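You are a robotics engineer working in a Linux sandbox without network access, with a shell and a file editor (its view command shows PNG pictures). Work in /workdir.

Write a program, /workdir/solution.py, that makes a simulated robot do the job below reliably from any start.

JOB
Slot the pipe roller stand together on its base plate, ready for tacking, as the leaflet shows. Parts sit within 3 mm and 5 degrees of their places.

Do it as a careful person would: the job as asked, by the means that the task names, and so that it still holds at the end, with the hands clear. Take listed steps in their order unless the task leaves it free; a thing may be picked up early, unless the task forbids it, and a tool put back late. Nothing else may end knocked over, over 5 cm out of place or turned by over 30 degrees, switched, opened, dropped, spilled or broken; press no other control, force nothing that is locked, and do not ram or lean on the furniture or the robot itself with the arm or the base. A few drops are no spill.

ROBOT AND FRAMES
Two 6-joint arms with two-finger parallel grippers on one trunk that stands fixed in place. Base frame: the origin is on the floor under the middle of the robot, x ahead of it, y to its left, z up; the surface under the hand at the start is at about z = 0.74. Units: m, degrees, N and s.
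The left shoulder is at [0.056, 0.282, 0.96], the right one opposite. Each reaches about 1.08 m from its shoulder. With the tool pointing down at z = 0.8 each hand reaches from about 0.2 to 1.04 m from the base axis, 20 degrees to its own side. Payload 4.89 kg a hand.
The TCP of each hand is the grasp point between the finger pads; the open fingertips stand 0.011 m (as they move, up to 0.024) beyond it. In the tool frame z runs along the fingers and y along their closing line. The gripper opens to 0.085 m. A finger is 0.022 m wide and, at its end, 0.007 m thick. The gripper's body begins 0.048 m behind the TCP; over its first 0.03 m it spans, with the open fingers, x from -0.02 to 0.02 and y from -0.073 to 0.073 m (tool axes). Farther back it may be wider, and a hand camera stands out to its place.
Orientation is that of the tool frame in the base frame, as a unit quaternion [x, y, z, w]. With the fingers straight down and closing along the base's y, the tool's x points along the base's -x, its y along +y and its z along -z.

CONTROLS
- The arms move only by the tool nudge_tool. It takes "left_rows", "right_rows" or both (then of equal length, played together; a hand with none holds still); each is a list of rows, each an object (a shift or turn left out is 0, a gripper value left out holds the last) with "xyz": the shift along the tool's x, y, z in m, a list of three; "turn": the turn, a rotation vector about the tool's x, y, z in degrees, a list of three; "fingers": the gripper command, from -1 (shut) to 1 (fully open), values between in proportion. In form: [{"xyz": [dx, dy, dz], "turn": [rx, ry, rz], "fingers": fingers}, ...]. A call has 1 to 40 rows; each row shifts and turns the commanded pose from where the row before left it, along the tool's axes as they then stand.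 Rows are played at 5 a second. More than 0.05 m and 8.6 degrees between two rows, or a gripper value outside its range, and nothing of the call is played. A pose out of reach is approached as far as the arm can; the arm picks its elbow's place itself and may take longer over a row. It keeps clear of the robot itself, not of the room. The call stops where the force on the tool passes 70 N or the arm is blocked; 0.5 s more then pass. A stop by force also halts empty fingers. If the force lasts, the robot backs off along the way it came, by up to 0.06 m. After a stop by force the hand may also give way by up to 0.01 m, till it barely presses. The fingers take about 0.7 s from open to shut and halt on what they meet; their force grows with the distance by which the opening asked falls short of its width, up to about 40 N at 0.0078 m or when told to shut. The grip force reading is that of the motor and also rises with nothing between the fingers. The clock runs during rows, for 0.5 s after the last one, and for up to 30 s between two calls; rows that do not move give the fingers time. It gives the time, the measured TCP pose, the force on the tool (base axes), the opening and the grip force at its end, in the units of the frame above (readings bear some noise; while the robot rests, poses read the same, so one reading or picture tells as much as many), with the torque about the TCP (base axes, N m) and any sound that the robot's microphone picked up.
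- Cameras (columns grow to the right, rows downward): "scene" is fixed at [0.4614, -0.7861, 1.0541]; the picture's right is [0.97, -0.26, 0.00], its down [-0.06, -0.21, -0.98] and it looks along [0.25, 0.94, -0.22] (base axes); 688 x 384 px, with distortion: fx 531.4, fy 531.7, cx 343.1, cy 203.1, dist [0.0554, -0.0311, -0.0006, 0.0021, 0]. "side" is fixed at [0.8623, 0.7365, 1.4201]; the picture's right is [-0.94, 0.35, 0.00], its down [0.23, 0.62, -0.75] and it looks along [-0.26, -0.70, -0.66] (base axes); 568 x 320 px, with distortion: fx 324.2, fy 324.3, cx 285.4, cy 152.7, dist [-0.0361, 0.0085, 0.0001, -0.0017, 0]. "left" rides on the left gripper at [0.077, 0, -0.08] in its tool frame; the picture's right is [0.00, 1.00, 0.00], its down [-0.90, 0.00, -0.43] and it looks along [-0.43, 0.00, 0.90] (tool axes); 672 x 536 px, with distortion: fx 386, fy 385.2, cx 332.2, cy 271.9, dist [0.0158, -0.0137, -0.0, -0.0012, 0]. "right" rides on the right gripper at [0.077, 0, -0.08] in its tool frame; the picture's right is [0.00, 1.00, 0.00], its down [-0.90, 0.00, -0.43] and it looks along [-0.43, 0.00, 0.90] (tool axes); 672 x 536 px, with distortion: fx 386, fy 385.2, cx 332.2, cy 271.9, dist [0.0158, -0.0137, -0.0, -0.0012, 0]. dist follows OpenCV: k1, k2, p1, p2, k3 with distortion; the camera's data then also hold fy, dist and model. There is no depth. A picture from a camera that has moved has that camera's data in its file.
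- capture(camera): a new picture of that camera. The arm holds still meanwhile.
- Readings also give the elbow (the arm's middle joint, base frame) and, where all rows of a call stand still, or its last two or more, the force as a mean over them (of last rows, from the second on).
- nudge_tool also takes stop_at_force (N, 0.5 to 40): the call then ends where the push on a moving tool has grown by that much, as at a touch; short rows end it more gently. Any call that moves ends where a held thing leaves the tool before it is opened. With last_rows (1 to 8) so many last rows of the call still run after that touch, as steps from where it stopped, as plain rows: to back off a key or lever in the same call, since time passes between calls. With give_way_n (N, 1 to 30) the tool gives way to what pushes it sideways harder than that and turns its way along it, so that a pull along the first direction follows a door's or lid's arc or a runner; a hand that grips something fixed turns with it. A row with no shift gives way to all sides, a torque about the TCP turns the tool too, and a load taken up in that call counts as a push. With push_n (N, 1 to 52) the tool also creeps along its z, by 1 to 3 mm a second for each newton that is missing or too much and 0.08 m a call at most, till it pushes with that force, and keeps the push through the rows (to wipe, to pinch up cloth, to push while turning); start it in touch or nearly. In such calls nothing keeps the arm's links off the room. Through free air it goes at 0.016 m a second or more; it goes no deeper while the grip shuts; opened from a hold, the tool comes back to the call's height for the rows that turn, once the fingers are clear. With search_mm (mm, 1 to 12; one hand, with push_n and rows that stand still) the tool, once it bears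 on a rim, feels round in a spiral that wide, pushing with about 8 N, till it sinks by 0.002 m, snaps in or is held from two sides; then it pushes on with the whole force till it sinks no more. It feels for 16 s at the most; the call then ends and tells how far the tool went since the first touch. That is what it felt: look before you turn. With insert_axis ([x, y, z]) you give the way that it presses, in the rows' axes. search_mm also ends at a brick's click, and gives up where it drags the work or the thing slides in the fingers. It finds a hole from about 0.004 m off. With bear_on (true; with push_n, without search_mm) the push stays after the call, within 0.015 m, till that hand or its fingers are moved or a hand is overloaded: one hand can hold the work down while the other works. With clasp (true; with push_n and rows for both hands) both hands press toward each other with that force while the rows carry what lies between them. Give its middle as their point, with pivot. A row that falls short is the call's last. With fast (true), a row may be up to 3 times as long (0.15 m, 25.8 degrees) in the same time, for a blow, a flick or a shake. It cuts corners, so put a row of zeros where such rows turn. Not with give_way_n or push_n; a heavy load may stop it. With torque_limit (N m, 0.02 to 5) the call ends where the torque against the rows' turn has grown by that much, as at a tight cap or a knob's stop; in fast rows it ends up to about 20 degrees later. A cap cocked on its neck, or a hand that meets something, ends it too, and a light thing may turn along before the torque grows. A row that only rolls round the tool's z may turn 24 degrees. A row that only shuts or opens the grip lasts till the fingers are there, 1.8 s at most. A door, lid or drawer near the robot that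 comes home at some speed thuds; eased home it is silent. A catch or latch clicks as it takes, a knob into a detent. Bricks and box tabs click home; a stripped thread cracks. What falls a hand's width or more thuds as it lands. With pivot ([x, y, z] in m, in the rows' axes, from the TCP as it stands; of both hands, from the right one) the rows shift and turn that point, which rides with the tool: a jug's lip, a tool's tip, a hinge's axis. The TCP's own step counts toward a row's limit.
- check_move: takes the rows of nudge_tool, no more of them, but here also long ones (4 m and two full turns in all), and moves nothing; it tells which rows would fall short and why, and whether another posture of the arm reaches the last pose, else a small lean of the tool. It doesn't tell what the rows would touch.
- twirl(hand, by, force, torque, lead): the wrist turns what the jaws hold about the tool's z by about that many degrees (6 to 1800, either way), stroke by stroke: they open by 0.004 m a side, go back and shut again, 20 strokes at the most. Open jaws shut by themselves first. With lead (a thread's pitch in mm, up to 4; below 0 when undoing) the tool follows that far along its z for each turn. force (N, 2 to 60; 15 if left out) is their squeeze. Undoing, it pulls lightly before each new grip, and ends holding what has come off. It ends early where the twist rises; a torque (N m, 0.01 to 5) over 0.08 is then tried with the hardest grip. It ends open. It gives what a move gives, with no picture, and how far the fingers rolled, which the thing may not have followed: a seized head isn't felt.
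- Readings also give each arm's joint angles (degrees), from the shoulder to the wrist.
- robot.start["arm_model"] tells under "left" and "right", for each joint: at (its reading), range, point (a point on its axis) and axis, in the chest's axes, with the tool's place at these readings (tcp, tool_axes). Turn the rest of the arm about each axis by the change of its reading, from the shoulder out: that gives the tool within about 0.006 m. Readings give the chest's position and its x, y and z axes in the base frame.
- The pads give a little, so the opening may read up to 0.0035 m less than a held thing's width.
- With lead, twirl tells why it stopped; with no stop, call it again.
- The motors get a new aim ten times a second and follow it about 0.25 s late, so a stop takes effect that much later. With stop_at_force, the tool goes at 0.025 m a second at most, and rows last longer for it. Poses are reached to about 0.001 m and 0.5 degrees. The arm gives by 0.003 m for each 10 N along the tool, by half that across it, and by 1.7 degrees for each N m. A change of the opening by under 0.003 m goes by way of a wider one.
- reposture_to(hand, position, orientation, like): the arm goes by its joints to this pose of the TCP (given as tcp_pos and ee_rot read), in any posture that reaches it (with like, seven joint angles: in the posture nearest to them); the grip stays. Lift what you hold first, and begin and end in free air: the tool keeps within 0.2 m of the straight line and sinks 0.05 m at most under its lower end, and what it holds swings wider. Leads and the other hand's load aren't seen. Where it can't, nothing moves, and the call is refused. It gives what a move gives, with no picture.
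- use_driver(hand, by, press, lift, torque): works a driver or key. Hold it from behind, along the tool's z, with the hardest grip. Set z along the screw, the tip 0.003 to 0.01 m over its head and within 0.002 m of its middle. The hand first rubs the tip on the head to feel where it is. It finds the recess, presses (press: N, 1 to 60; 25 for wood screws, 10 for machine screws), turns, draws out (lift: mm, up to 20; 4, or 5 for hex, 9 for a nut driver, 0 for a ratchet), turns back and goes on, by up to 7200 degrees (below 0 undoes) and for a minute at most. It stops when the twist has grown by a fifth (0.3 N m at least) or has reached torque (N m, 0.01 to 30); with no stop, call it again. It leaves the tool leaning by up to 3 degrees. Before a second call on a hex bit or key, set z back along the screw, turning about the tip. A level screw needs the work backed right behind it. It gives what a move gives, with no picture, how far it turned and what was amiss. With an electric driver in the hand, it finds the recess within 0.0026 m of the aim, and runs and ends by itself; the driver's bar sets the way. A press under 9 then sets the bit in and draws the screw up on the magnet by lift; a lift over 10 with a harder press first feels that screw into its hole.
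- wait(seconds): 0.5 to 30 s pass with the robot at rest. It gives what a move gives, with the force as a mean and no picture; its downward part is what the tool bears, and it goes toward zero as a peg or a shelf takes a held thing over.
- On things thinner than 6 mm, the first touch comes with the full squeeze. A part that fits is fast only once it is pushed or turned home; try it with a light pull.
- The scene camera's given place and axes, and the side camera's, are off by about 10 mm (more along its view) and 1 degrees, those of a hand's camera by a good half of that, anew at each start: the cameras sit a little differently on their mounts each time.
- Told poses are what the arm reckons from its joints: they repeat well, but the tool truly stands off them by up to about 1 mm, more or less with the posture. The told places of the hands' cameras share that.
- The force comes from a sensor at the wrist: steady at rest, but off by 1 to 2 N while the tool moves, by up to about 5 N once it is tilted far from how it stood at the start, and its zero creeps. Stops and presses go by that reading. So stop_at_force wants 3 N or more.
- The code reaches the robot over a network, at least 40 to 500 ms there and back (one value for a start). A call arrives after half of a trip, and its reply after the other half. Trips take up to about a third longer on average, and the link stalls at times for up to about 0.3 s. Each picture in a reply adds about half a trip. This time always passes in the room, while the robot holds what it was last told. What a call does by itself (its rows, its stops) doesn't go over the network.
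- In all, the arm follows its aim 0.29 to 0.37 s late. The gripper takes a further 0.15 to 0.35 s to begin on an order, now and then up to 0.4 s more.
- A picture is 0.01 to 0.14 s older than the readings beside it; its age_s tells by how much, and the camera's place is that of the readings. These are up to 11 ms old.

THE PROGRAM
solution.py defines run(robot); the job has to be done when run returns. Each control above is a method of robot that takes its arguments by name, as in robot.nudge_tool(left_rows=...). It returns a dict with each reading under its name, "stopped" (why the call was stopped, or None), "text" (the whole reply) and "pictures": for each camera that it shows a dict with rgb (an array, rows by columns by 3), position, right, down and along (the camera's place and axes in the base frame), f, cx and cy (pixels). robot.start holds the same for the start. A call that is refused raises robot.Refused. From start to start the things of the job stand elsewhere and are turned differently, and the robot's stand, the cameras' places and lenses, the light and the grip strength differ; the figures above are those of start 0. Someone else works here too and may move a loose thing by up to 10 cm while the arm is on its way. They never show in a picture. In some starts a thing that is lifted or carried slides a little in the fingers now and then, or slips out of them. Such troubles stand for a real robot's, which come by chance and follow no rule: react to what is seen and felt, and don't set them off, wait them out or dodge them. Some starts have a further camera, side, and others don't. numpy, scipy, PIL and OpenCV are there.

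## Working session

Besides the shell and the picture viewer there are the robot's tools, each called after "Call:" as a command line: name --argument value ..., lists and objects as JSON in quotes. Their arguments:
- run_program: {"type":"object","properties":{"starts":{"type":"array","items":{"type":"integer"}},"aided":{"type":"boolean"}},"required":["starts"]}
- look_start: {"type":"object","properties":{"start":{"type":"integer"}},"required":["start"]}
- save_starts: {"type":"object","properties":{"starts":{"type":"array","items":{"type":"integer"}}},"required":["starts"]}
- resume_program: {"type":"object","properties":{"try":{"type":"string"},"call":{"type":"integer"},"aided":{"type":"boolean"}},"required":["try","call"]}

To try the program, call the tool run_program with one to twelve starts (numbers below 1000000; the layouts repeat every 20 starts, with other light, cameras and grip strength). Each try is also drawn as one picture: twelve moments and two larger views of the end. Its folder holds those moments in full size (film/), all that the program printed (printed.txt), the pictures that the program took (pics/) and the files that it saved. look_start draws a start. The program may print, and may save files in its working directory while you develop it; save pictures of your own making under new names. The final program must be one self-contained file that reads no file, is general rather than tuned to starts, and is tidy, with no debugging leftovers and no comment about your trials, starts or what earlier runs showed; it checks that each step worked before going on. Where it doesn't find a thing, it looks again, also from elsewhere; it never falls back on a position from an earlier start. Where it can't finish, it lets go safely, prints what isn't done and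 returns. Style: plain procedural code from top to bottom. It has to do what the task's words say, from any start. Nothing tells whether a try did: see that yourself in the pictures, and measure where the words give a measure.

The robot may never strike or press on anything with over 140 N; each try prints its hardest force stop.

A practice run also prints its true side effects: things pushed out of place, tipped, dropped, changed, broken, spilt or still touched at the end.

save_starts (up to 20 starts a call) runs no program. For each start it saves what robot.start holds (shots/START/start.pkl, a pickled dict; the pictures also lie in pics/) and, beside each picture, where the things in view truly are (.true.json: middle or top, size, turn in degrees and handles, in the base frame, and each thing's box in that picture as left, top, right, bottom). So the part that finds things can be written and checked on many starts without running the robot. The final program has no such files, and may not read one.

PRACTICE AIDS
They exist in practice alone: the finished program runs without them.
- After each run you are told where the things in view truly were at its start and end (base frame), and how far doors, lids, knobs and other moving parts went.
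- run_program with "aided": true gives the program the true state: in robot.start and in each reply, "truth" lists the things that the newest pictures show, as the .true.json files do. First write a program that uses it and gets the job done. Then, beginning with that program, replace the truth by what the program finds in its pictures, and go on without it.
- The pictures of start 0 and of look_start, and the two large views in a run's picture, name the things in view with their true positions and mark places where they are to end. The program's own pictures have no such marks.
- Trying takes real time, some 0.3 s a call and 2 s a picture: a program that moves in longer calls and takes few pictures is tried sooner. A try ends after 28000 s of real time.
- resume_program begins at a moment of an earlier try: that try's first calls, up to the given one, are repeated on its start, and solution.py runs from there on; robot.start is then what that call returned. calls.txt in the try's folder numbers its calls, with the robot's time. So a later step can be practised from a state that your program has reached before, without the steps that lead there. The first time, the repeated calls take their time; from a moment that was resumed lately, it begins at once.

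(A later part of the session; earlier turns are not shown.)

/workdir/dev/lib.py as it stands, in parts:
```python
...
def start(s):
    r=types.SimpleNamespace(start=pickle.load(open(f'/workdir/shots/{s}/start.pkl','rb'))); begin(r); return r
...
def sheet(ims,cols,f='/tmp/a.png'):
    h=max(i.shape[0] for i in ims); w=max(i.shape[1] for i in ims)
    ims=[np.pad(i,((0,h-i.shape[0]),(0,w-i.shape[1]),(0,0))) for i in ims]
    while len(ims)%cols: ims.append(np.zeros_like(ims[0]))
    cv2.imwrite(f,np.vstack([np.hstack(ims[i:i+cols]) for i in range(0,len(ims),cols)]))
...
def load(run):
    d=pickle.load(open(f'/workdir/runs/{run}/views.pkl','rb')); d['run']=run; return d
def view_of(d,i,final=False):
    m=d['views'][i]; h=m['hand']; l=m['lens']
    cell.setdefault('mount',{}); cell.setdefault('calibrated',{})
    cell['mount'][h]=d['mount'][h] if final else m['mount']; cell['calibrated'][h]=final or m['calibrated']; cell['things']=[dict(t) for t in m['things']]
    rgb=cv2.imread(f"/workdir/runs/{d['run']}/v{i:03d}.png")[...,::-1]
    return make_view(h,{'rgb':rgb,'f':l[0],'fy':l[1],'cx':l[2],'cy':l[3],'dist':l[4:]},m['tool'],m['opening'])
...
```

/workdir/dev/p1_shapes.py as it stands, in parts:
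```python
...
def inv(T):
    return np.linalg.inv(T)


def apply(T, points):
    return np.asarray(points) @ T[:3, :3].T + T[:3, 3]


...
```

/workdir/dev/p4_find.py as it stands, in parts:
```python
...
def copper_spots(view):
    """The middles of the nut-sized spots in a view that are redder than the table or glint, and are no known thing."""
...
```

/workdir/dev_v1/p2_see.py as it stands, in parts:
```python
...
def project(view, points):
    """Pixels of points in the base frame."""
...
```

```bash
cd /workdir; for f in runs/009*/log.txt runs/01[01]*/log.txt; do awk -v f=$f '/next_transfer [a-z]* at|next_detour [a-z]* at/{k=$3} /left the tool/{print f, k, $0}' $f; done | sed 's/runs.//; s/.log.txt//; s/F \[[^]]*\]//; s/stopped in.*//' | cut -c1-120; echo; for s in 130 134 137 123; do echo == $s; grep -v "locate\|find_flat" runs/011_start$s/log.txt | grep "next_detour\|left the tool\|pick ==> False\|place ==> False\|inspect_nut ==> False\|set_down" | cut -c1-170; done
```

```text
010_start106 nut  279.6   #119 left {} p [487.2 -67.6 910.5]  w 0.0 
010_start111 nut  200.7   #84 right {} p [ 707.3 -112.4  912.3]  w 0.0 
010_start114 nut  198.2   #85 right {} p [ 688.8 -113.1  811.7]  w 0.0 
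010_start117 nut  256.9   #104 right {} p [ 771.  -108.1  909.3]  w 0.0 
011_start108 nut  407.5   #169 right {} p [542.7 233.9 909.5]  w 0.0 
011_start108 handle 1017.5   #413 left {} p [601.1  28.4 909. ]  w 0.0 
011_start114 web  834.0   #340 left {} p [667.  299.9 855.5]  w 0.0 
011_start114 web  890.6   #365 left {} p [668.4 300.4 867.8]  w 0.0 
011_start123 nut  274.6   #122 right {} p [741.7 -62.8 785.8]  w 0.0 
011_start134 nut  448.7   #171 left {} p [693.3  12.7 910.7]  w 0.0 
011_start134 nut  549.6   #210 right {} p [752.3 -16.  910.5]  w 0.0 
011_start134 nut  759.2   #290 left {} p [732.5   7.9 845.1]  w 0.0 
011_start139 nut  256.9   #94 right {} p [ 637.9 -312.6  835.8]  w 0.0 
011_start139 nut  343.6   #127 right {} p [651.9 126.3 910.2]  w 0.0 
011_start139 nut  517.3   #192 right {} p [838.2   7.8 909. ]  w 0.0 

== 130
 784.2 place ==> False [2.8s]
 804.5 set_down done [0.1s]
== 134
 157.6 inspect_nut ==> False [1.0s]
 248.3 inspect_nut ==> False [0.8s]
 267.7 inspect_nut ==> False [0.9s]
 406.0 next_detour nut at [659.15  12.06 746.39] lean 46 -> [0. 0.] lean 0 left cost 0.9 tool lean 19/27 [15.1s]
 448.7   #171 left {} p [693.3  12.7 910.7] F [0.1, -0.6, 0.0] w 0.0 stopped in row 9 (left hand): the held thing left the tool
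 451.1 set_down done [0.0s]
 466.6 inspect_nut ==> False [1.1s]
 516.5 next_detour nut at [ 811.47 -159.7   749.1 ] lean 91 -> [0. 0.] lean 0 right cost 5.7 tool lean 37/54 [9.4s]
 549.6   #210 right {} p [752.3 -16.  910.5] F [2.3, 1.6, 0.1] w 0.0 stopped in row 29 (right hand): the held thing left the tool
 556.0 set_down done [0.1s]
 578.5 inspect_nut ==> False [1.4s]
 624.8 inspect_nut ==> False [1.2s]
 644.8 inspect_nut ==> False [1.1s]
 644.8 next_detour none [0.5s]
 724.2 next_detour nut at [619.83   6.5  750.28] lean 179 -> [0.   5.17] lean 110 left cost 24.3 tool lean 17/52 [6.5s]
 759.2   #290 left {} p [732.5   7.9 845.1] F [2.4, -2.6, 2.1] w 0.0 stopped in row 7 (left hand): the held thing left the tool
 762.0 set_down done [0.1s]
 780.7 inspect_nut ==> False [1.2s]
 889.9 next_detour nut at [862.47  30.57 747.08] lean 47 -> [0. 0.] lean 0 left cost 1.3 tool lean 20/27 [10.2s]
 943.2 set_down done [0.1s]
1297.6 place ==> False [3.2s]
1318.8 set_down done [0.1s]
== 137
== 123
 274.6   #122 right {} p [741.7 -62.8 785.8] F [-0.6, -0.5, 0.3] w 0.0 stopped in row 8 (right hand): the held thing left the tool
 277.7 place ==> False [0.3s]
 432.8 next_detour nut at [786.03 -70.6  751.48] lean 179 -> [0.   5.17] lean 110 right cost 23.3 tool lean 17/52 [6.9s]
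 482.1 set_down done [0.1s]
 502.3 next_detour nut at [695.36  68.15 758.36] lean 90 -> [0.   1.42] lean 15 left cost 5.6 tool lean 27/48 [17.4s]
 558.0 set_down done [0.1s]
```

```bash
cd /workdir/dev; cat > /tmp/t.py <<'E'
import sys; sys.path.insert(0,'/workdir/dev')
from lib import *
start(0)
ims=[]
def crop(run,pt,i0,w=130,sc=2,n=1):
    d=load(run); best=[]
    for i in range(i0,len(d['views'])):
        m=d['views'][i]; cam=m['tool']@m['mount']; c=apply(inv(cam),np.array(pt))
        if abs(c[0]/c[2])<.55 and -.5<c[1]/c[2]<.12: best.append((c[2],i))
    for _,i in sorted(best)[:n]:
        v=view_of(d,i); u=project(v,np.array([pt]))[0].astype(int)
        im=np.pad(cv2.imread(f'/workdir/runs/{run}/v{i:03d}.png'),((w,w),(w,w),(0,0)))[u[1]:u[1]+2*w,u[0]:u[0]+2*w]
        ims.append(cv2.resize(cv2.convertScaleAbs(im,alpha=1.4),None,fx=sc,fy=sc,interpolation=cv2.INTER_CUBIC)); print(run,i)
crop('011_start108',(.729,.082,.75),110)
crop('011_start114',(.708,.3,.768),130)
crop('011_start139',(.778,-.122,.749),80)
sheet(ims,3)
for r in ('011_start108','011_start114'):
    d=load(r); print([t for m in d['views'][-8:] for t in m['truth'] if (t['tilt']>3 and 'roller' not in t['name'])][:1])
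E
python /tmp/t.py
```

```text
011_start108 187
011_start114 184
011_start139 87
[{'name': 'loop handle', 'centre': [0.729, 0.082, 0.75], 'size': [0.015, 0.063, 0.069], 'yaw': -80.0, 'tilt': 98, 'foot_top_z': [0.735, 0.765]}]
[{'name': 'cross web', 'centre': [0.708, 0.3, 0.768], 'size': [0.136, 0.005, 0.051], 'yaw': -88.0, 'tilt': 90, 'foot_top_z': [0.766, 0.771]}]
```

View /tmp/a.png

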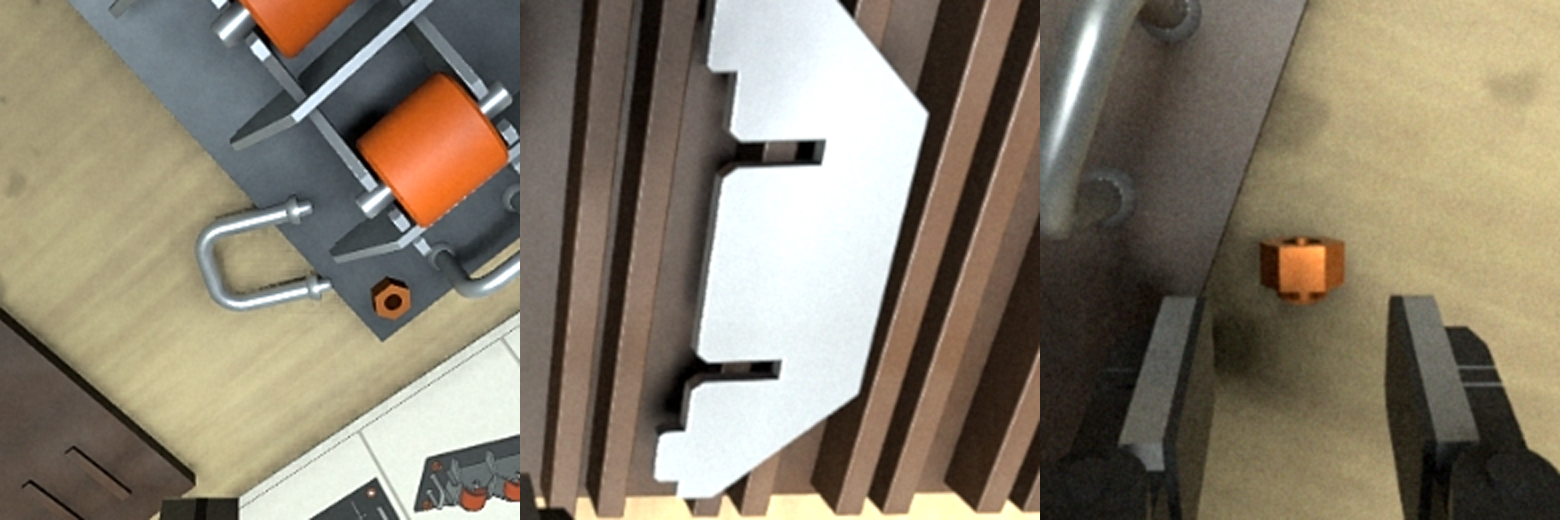

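```bash
cd /workdir; g(){ awk -v a=$2 -v b=$3 '$1>=a && $1<=b' runs/011_start$1/log.txt | grep -v "locate vNone\|find_flat" | cut -c1-${4:-170}; }; echo 139; g 139 742 764; g 139 822 848; echo 130; g 130 690 785 190 | grep -v "locate.*plate" | awk '!/locate/ || n++%2' | head -30;
```

```text
139
 751.2 locate v78 nut d=[-0.02  0.05  0.12 -0.01  0.29  0.02] share 0.78 [0.1s]
 754.2   #279 right {'stop_at_force': 7} p [ 785.1 -119.2  773.2] F [-0.1, 0.5, 0.3] w 0.0292 
 757.4   #280 right {} p [ 787.7 -118.1  780.4] F [2.2, 1.0, 13.8] w 0.0112 
 759.1   #281 right {} p [ 787.7 -118.1  780.6] F [0.0, 0.2, 0.1] w 0.0288 
 763.7 pick ==> False [0.2s]
 763.7 advance ==> False [0.9s]
 833.8 locate v87 nut d=[-0.11  0.02 -0.02 -0.58  0.28  0.01] share 0.78 [0.1s]
 836.8   #311 right {'stop_at_force': 7} p [ 785.  -119.4  773.7] F [0.0, 0.4, 1.1] w 0.0288 
 840.1   #312 right {} p [ 786.9 -118.5  780.7] F [2.8, 1.6, 12.9] w 0.0115 
 842.0   #313 right {} p [ 786.8 -118.6  781. ] F [0.2, 0.5, 0.3] w 0.0288 
 847.2 pick ==> False [0.2s]
 847.2 advance ==> False [1.1s]
130
 694.9 locate v75 web d=[ 0.42  0.08 -0.   -0.06 -0.    0.  ] share 0.78 [0.0s]
 697.5 locate v76 web d=[-0.13  0.06 -0.   -0.08 -0.    0.02] share 0.80 [0.0s]
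 699.1   #299 left {'stop_at_force': 8} p [715.7 180.  790.6] F [0.3, -0.5, 0.7] w 0.0048 stopped in row 36 (left hand): TOUCH
 706.8   #300 left {'push_n': 15, 'search_mm': 3.0} p [714.3 179.5 790.6] F [0.6, 0.0, 0.8] w 0.0048 stopped in row 2 (left hand): it sank and bears again, or is held from two sides
 706.8       ['the left tool went since the first touch: [-0.0015, -0.0006, -0.0001]', 'stopped in row 2 (left hand): it sank and bears again, or is held from two sides; the commanded pose i
 718.4 locate v77 web d=[-0.13  0.03 -0.   -0.03 -0.01 -0.  ] share 0.81 [0.0s]
 720.8 locate v78 web d=[-0.18  0.04 -0.   -0.04 -0.   -0.  ] share 0.80 [0.0s]
 722.4   #307 left {'stop_at_force': 8} p [715.2 179.7 790.6] F [-0.6, 0.2, 1.0] w 0.0048 stopped in row 36 (left hand): TOUCH
 730.1   #308 left {'push_n': 15, 'search_mm': 3.5} p [713.1 180.4 790.1] F [-0.1, -6.4, 6.2] w 0.0056 
 730.1       ['the left tool went since the first touch: [-0.0019, 0.0008, -0.0005]']
 752.3 locate v79 web d=[ 0.13  0.02 -0.01 -0.01 -0.01 -0.02] share 0.81 [0.0s]
 754.7 locate v80 web d=[ 0.3   0.03 -0.    0.01 -0.   -0.03] share 0.83 [0.0s]
 756.2   #315 left {'stop_at_force': 8} p [713.5 179.6 790.1] F [0.2, -0.4, -1.6] w 0.0048 stopped in row 36 (left hand): TOUCH
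 764.0   #316 left {'push_n': 15, 'search_mm': 4.0} p [711.9 180.4 789.4] F [-0.8, -2.6, 3.2] w 0.0053 
 764.0       ['the left tool went since the first touch: [-0.0021, 0.001, -0.0005]']
 784.2 place ==> False [2.8s]
```

```bash
cd /workdir; g(){ awk -v a=$2 -v b=$3 '$1>=a && $1<=b' runs/011_start$1/log.txt | grep -v "locate vNone\|find_flat" | cut -c1-${4:-170}; }; echo 134; g 134 1190 1300 150 | grep -v "locate.*plate" | awk '!/locate/ || n++%2' | head -16; grep -h "fit_nut" runs/011*/log.txt | grep -v "truth \[\]" | awk '{for(i=1;i<=NF;i++) if($i=="share") print $(i+1)}' | sort -n | head -12 | tr '\n' ' '; echo; grep -h "fit_nut" runs/011*/log.txt | grep "truth \[\]" | awk '{for(i=1;i<=NF;i++) if($i=="share") print $(i+1)}' | sort -rn | head -8 | tr '\n' ' '; echo; python - <<'E'
import re,glob,collections,numpy as np
st=collections.defaultdict(list)
for f in glob.glob('runs/011*/log.txt'):
    for l in open(f):
        m=re.search(r'review ==> \w+ (seated|NOT SEATED) (\w+) \[([^\]]*)\] \[([^\]]*)\]',l)
        if m: st[m[2]].append([*map(float,m[3].split()),max(map(float,m[4].split(',')))])
for k,v in st.items():
    v=np.array(v); print(k,len(v),'max|d|',np.abs(v[:,:6]).max(0).round(1),'share min/med',v[:,6].min(),np.median(v[:,6]))
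E
```

```text
134
1201.3 locate v119 web d=[ 0.12  0.12 -0.   -0.05 -0.   -0.02] share 0.64 [0.0s]
1204.4 locate v120 web d=[ 0.07  0.13 -0.   -0.03 -0.01 -0.04] share 0.65 [0.0s]
1206.3   #462 left {'stop_at_force': 8} p [748.3  86.8 810. ] F [-1.2, -0.2, -0.2] w 0.0048 stopped in row 24 (left hand): TOUCH
1211.8   #463 left {'push_n': 15, 'search_mm': 3.0} p [748.8  85.9 809.9] F [0.3, -1.7, 4.5] w 0.0048 
1211.8       ['the left tool went since the first touch: [0.0004, -0.001, 0.0]']
1234.1 locate v121 web d=[ 0.37  0.12 -0.   -0.05  0.   -0.02] share 0.68 [0.0s]
1237.1 locate v122 web d=[ 0.19  0.12 -0.   -0.05 -0.   -0.02] share 0.67 [0.0s]
1239.3   #470 left {'stop_at_force': 8} p [750.1  86.4 810.1] F [-2.3, -1.2, -0.4] w 0.0048 stopped in row 23 (left hand): TOUCH
1244.5   #471 left {'push_n': 15, 'search_mm': 3.5} p [750.5  86.7 809.6] F [-3.1, -5.3, 5.6] w 0.0053 
1244.5       ['the left tool went since the first touch: [0.0005, 0.0003, -0.0001]']
1266.9 locate v123 web d=[ 0.22  0.09 -0.   -0.05 -0.    0.01] share 0.64 [0.0s]
1269.9 locate v124 web d=[ 0.1   0.09 -0.   -0.06 -0.    0.01] share 0.68 [0.0s]
1272.0   #478 left {'stop_at_force': 8} p [747.2  86.8 810.3] F [-1.5, -1.0, -0.4] w 0.0048 stopped in row 23 (left hand): TOUCH
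1277.4   #479 left {'push_n': 15, 'search_mm': 4.0} p [743.8  87.1 809.5] F [0.0, -0.6, 6.4] w 0.0048 
1277.4       ['the left tool went since the first touch: [-0.003, 0.0003, -0.0008]']
1297.6 place ==> False [3.2s]
0.31 0.55 0.71 0.71 0.72 0.73 0.73 0.73 0.73 0.74 0.74 0.74 
0.68 0.62 0.56 0.51 0.33 0.29 0.16 0.16 
nut 47 max|d| [0.6 0.6 0.4 0.8 0.9 1. ] share min/med 0.87 0.9
cheek 22 max|d| [0.4 0.5 0.2 0.3 0.1 0.2] share min/med 0.76 0.83
web 32 max|d| [1.4 0.7 1.6 0.8 0.8 0.6] share min/med 0.9 0.935
roller 20 max|d| [1.  0.9 0.7 0.  0.6 0.4] share min/med 0.71 0.78
handle 19 max|d| [0.7 1.  0.8 0.8 0.8 0.5] share min/med 0.66 0.78
```

```bash
cd /workdir; grep -H "fit_nut" runs/011*/log.txt | grep "share 0.\(68\|62\|56\|55\|31\|51\)" | cut -c10-170; python - <<'E'
import pickle,glob,collections,numpy as np
st=collections.defaultdict(list)
for f in sorted(glob.glob('runs/01[01]*/views.pkl')):
    d=pickle.load(open(f,'rb'))
    for m in d['views']:
        if m['fits'] and m['fits'][0][0] in('rack','board') and m['tool'][2,3]<1.0:
            for k,_,T,s in m['fits'][1:]:
                ok=any(k in t['name'] and np.linalg.norm(np.array(t['centre'][:2])-T[:2,3])<.004 and (t['tilt']<3 or k=='roller') for t in m['truth'])
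                st[k,ok].append(round(s,2))
for k in sorted(st): v=sorted(st[k]); print(k,len(v),v[:8] if k[1] else v[::-1][:8])
E
```

```text
start114/log.txt: 204.9 fit_nut v30 [1099.6  -366.43  749.77] yaw 114 lean 46 share 0.62 truth [] [0.6s]
start134/log.txt: 157.6 fit_nut v24 [ 812.02 -137.26  750.41] yaw -6 lean 9 share 0.55 truth [([0.811, -0.135, 0.755], 144.0, 0)] [0.8s]
start134/log.txt: 248.3 fit_nut v32 [1098.1  -362.03  750.02] yaw 95 lean 47 share 0.56 truth [] [0.6s]
start134/log.txt: 292.4 fit_nut v36 [1068.9   485.76  749.3 ] yaw 172 lean 89 share 0.68 truth [] [0.5s]
start134/log.txt: 624.8 fit_nut v68 [1099.1  -359.34  750.46] yaw 89 lean 46 share 0.51 truth [] [1.0s]
start134/log.txt: 780.7 fit_nut v83 [743.95  14.28 757.95] yaw 90 lean 85 share 0.31 truth [([0.724, 0.01, 0.755], 143.0, 0)] [0.9s]
('cheek', True) 48 [0.75, 0.77, 0.78, 0.78, 0.79, 0.79, 0.79, 0.79]
('handle', False) 115 [0.49, 0.48, 0.47, 0.44, 0.44, 0.42, 0.41, 0.41]
('handle', True) 51 [0.47, 0.48, 0.51, 0.6, 0.62, 0.62, 0.63, 0.65]
('roller', True) 48 [0.76, 0.78, 0.78, 0.79, 0.79, 0.8, 0.8, 0.8]
('web', False) 30 [0.85, 0.85, 0.84, 0.84, 0.59, 0.59, 0.59, 0.58]
('web', True) 80 [0.86, 0.87, 0.88, 0.88, 0.88, 0.88, 0.89, 0.89]
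```

```bash
cd /workdir/dev; cat > /tmp/t.py <<'E'
import sys; sys.path.insert(0,'/workdir/dev')
from lib import *
start(0)
ims=[]
for run,i,pt in (('011_start114',30,(1.0996,-.3664,.75)),('011_start134',36,(1.0689,.4858,.749)),('011_start134',24,(.812,-.137,.756))):
    d=load(run)
    for j in (i,i+1):
        v=view_of(d,j); u=project(v,np.array([pt]))[0].astype(int); w=60
        sp=copper_spots(v); print(run,j,u,[round(np.linalg.norm(s[:2]-pt[:2])*1000) for s in sp])
        im=np.pad(cv2.imread(f'/workdir/runs/{run}/v{j:03d}.png'),((w,w),(w,w),(0,0)))[max(u[1],0):u[1]+2*w,max(u[0],0):u[0]+2*w]
        if im.size: ims.append(cv2.resize(cv2.convertScaleAbs(im,alpha=1.4),None,fx=1.5,fy=1.5))
sheet(ims,6)
# how often do true nuts give a copper spot in the close views
import re
n=0;miss=[]
for f in sorted(glob.glob('/workdir/runs/011*/log.txt')):
    run=f.split('/')[-2]; d=load(run)
    for l in open(f):
        m=re.search(r'fit_nut v(\d+) \[([^\]]*)\].*share (\S+) truth \[\(',l)
        if m and float(m[3])>.6:
            pt=np.array(m[2].split(),float)/1000; i=int(m[1]); n+=1
            dist=[min([np.linalg.norm(s[:2]-pt[:2])*1000 for s in copper_spots(view_of(d,j))],default=99) for j in (i,i+1)]
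            if min(dist)>4: miss.append((run[-3:],i,np.round(dist).tolist()))
print(n,miss)
E
python /tmp/t.py
```

```text
011_start114 30 [556 367] [12, 4]
011_start114 31 [108 371] []
011_start134 36 [639 401] []
011_start134 37 [ 58 425] []
011_start134 24 [332 212] [1, 69]
011_start134 25 [341 224] [69, 3]
73 []
```

View /tmp/a.png

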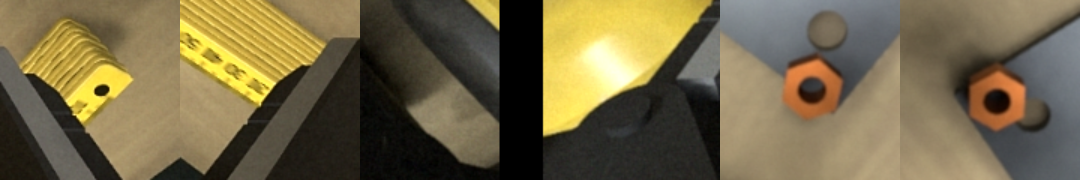

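```bash
cd /workdir/dev; wc -l *.py; cat build.sh; cat p1_shapes.py
```

```text
   43 base.py
   23 geo.py
   82 hook_log.py
   39 hook_truth.py
   56 lib.py
    9 mont.py
  168 p1_shapes.py
  181 p2_see.py
  237 p3_arm.py
  325 p4_find.py
  146 p5_plan.py
  186 p6_job.py
   21 t1.py
   10 t2.py
   12 t3.py
    8 t4.py
   33 t_cal.py
   16 t_cal2.py
   38 t_dim.py
    7 t_dim2.py
   17 t_plan.py
   12 t_slide.py
 1669 total
#!/bin/bash
cd /workdir/dev
case $1 in
 aided) cat p[0-9]_*.py hook_truth.py hook_log.py > ../solution.py;;
 log) cat p[0-9]_*.py hook_log.py > ../solution.py;;
 final) cat p[0-9]_*.py > ../solution.py;;
esac
python -m py_compile ../solution.py && wc -l ../solution.py
"""Slots the pipe roller stand together: nuts, cheeks, webs, rollers, handles."""
import cv2
import numpy as np
from scipy.fft import fft2, ifft2
from scipy.optimize import least_squares, linear_sum_assignment
from scipy.spatial.transform import Rotation

MM = 0.001


# ---------------------------------------------------------------- poses

def pose(x=0.0, y=0.0, z=0.0, yaw=0.0, pitch=0.0, roll=0.0):
    """A 4 x 4 pose from metres and degrees."""
    T = np.eye(4)
    T[:3, :3] = Rotation.from_euler("ZYX", [yaw, pitch, roll], degrees=True).as_matrix()
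    T[:3, 3] = x, y, z
    return T


def from_vector(v):
    """The pose (or stack of poses) of a shift and a rotation vector."""
    v = np.asarray(v, float)
    T = np.zeros(v.shape[:-1] + (4, 4))
    T[..., :3, :3] = Rotation.from_rotvec(v[..., 3:]).as_matrix()
    T[..., :3, 3] = v[..., :3]
    T[..., 3, 3] = 1
    return T


def to_vector(T):
    return np.r_[T[:3, 3], Rotation.from_matrix(T[:3, :3]).as_rotvec()]


def spread(x, y, z, rx, ry, rz):
    """Uncertainties of a pose, from millimetres and degrees."""
    return np.r_[np.array([x, y, z]) * MM, np.radians([rx, ry, rz])]


def inv(T):
    return np.linalg.inv(T)


def apply(T, points):
    return np.asarray(points) @ T[:3, :3].T + T[:3, 3]


def unit(v):
    return v / np.maximum(np.linalg.norm(v, axis=-1, keepdims=True), 1e-12)


def yaw_of(T):
    return np.degrees(np.arctan2(T[1, 0], T[0, 0]))


def lean_of(T):
    return np.degrees(np.arccos(np.clip(T[2, 2], -1, 1)))


def raised(T, height):
    return pose(z=height) @ T


def gap(A, B):
    """Distance (m) and angle (degrees) between two poses."""
    v = to_vector(inv(A) @ B)
    return np.linalg.norm(v[:3]), np.degrees(np.linalg.norm(v[3:]))


# ---------------------------------------------------------------- the parts' shapes (drawn in mm)

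def box(x, y, length, width):
    return np.array([[-1, -1], [1, -1], [1, 1], [-1, 1]]) * [length / 2, width / 2] + [x, y]


def ring(x, y, diameter, corners=16, turn=0.0):
    a = np.radians(turn) + np.arange(corners) * 2 * np.pi / corners
    return np.c_[np.cos(a), np.sin(a)] * diameter / 2 + [x, y]


def mirrored(half):
    half = np.array(half, float)
    return np.vstack([half, half[::-1] * [-1, 1]])


def prism(outline, low, high, holes=(), frame=np.eye(4), step=2.5):
    """An outline extruded along the frame's z: a raster to block sight lines, and its edges."""
    corner = outline.min(0)
    raster = np.zeros(np.ceil((outline.max(0) - corner) * 4).astype(int)[::-1] + 1, np.uint8)
    solid = {"frame": frame, "raster": raster,
             "low": np.r_[corner, low] * MM, "high": np.r_[outline.max(0), high] * MM}
    points, tangents, outward = [], [], []
    for k, loop in enumerate([outline] + [hole[::-1] for hole in holes]):
        cv2.fillPoly(raster, [np.round((loop - corner) * 4).astype(np.int32)], int(k == 0))
        if step is None:
            return solid
        sides = np.roll(loop, -1, 0) - loop
        for start, side, before in zip(loop, sides, np.roll(sides, 1, 0)):
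            length = np.linalg.norm(side)
            count = max(1, round(length / step))
            tangent = np.r_[side / length, 0]
            normal = np.array([tangent[1], -tangent[0], 0])
            for level, face in ((low, -1), (high, 1)):
                for i in range(count):
                    points.append(np.r_[start + side * (i + 0.5) / count, level])
                    tangents.append(tangent)
                    outward.append(normal + [0, 0, face])
            if unit(before) @ tangent[:2] < 0.87:
                count = max(2, round((high - low) / step))
                for i in range(count):
                    points.append(np.r_[start, low + (high - low) * (i + 0.5) / count])
                    tangents.append([0, 0, 1])
                    outward.append(normal + np.r_[unit(before)[::-1] * [1, -1], 0])
    return dict(solid, points=apply(frame, np.array(points) * MM),
                tangents=np.array(tangents) @ frame[:3, :3].T,
                outward=unit(np.array(outward)) @ frame[:3, :3].T)


def tube(path, diameter, step=2.5):
    """A round bar along a path; its outline depends on where it is seen from."""
    path = np.array(path, float)
    points, tangents = [], []
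    for a, b in zip(path[:-1], path[1:]):
        count = max(1, round(np.linalg.norm(b - a) / step))
        points += [a + (b - a) * (i + 0.5) / count for i in range(count)]
        tangents += [unit(b - a)] * count
    return {"axis": np.array(points) * MM, "tangents": np.array(tangents), "radius": diameter / 2 * MM}


UPRIGHT = pose(roll=90)
ENDWISE = pose(pitch=90)
NUT_HOLES = [(x, y) for x in (-122, 122) for y in (-59, 59)]
PLATE_HOLES = ([ring(x, y, 14.4) for x, y in NUT_HOLES]
               + [ring(x, y, 8.8, 12) for x in (-122, 122) for y in (-24, 24)]
               + [box(x, y, 24.7, 5.7) for x in (-48, 48) for y in (-28, 28)]
               + [box(x, y, 5.7, 16.7) for x in (-80, 0, 80) for y in (-54, 54)])
CHEEK = mirrored([(36, 0), (36, -5.6), (37.4, -7), (58.6, -7), (60, -5.6), (60, 0), (95, 0), (95, 41),
                  (92, 44), (85.4, 44), (82.9, 41), (82.9, 21.7), (77.1, 21.7), (77.1, 41), (74.6, 44),
                  (64, 68), (57, 68), (54.5, 64), (54.5, 49), (41.5, 49), (41.5, 64), (39, 68),
                  (32.5, 68), (5.4, 44), (2.9, 41), (2.9, 21.7)])
WEB = mirrored([(23.1, 0), (25.1, 2.7), (25.1, 22.3), (30.9, 22.3), (30.9, 2.7), (32.9, 0), (46, 0),
                (46, -5.6), (47.4, -7), (60.6, -7), (62, -5.6), (62, 0), (68, 0), (68, 10), (36, 44)])
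LOOP = mirrored([(24, 7)] + [(10 + 14 * np.cos(a), 41 + 14 * np.sin(a)) for a in np.linspace(0, np.pi / 2, 9)])

# Every part's origin is on the level where it seats, with z up and y the way that the fingers close on it.
SHAPES = {
    "plate": [prism(box(0, 0, 290, 160), -8, 0, PLATE_HOLES, step=4)],
    "nut": [prism(ring(0, 0, 21.94, 6), 0, 11, [ring(0, 0, 10, 24)], step=1.2),
            prism(ring(0, 0, 13.6, 24), -4, 0, [ring(0, 0, 10, 24)])],
    "cheek": [prism(CHEEK, -2.5, 2.5, frame=UPRIGHT, step=1.7)],
    "web": [prism(WEB, -2.5, 2.5, frame=UPRIGHT, step=1.7)],
    "roller": [prism(ring(0, 0, 50, 48), -21.5, 21.5, frame=ENDWISE),
               prism(ring(0, 0, 47, 48), -23, 23, frame=ENDWISE),
               prism(ring(0, 0, 12, 24), -37.5, 37.5, frame=ENDWISE),
               tube([(-21.5, 0, 0), (21.5, 0, 0)], 50, 1.5),
               tube([(23, 0, 0), (37, 0, 0)], 12, 1), tube([(-37, 0, 0), (-23, 0, 0)], 12, 1)],
    "handle": [tube([(x, 0, z) for x, z in LOOP], 10, 1.5),
               prism(np.vstack([mirrored([(28, 0), (28, 46), (23, 55), (14, 59)]),
                                mirrored([(20, 0), (20, 44), (13, 51)])[::-1]]), -3.5, 3.5,
                     frame=UPRIGHT, step=None)]
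              + [prism(ring(x, 0, 15, 24), 0, 2) for x in (-24, 24)]
              + [tube([(x, 0, -6.5), (x, 0, -0.5)], 8, 1) for x in (-24, 24)],
    "rack": [prism(box(0, 0, 170, 212), -10, 0, step=4)]
            + [prism(box(0, 42 * i + side, 160, 8), 0, 12, step=6) for i in range(-2, 3) for side in (-7, 7)],
    "board": [prism(box(0, 0, 220, 220), -12, 0, step=4)],
    "leaflet": [prism(box(0, 150, 420, 300), -depth, 0, frame=pose(z=6 * MM, roll=60), step=step)
                for depth, step in ((1, 6), (150, None))],
}
```

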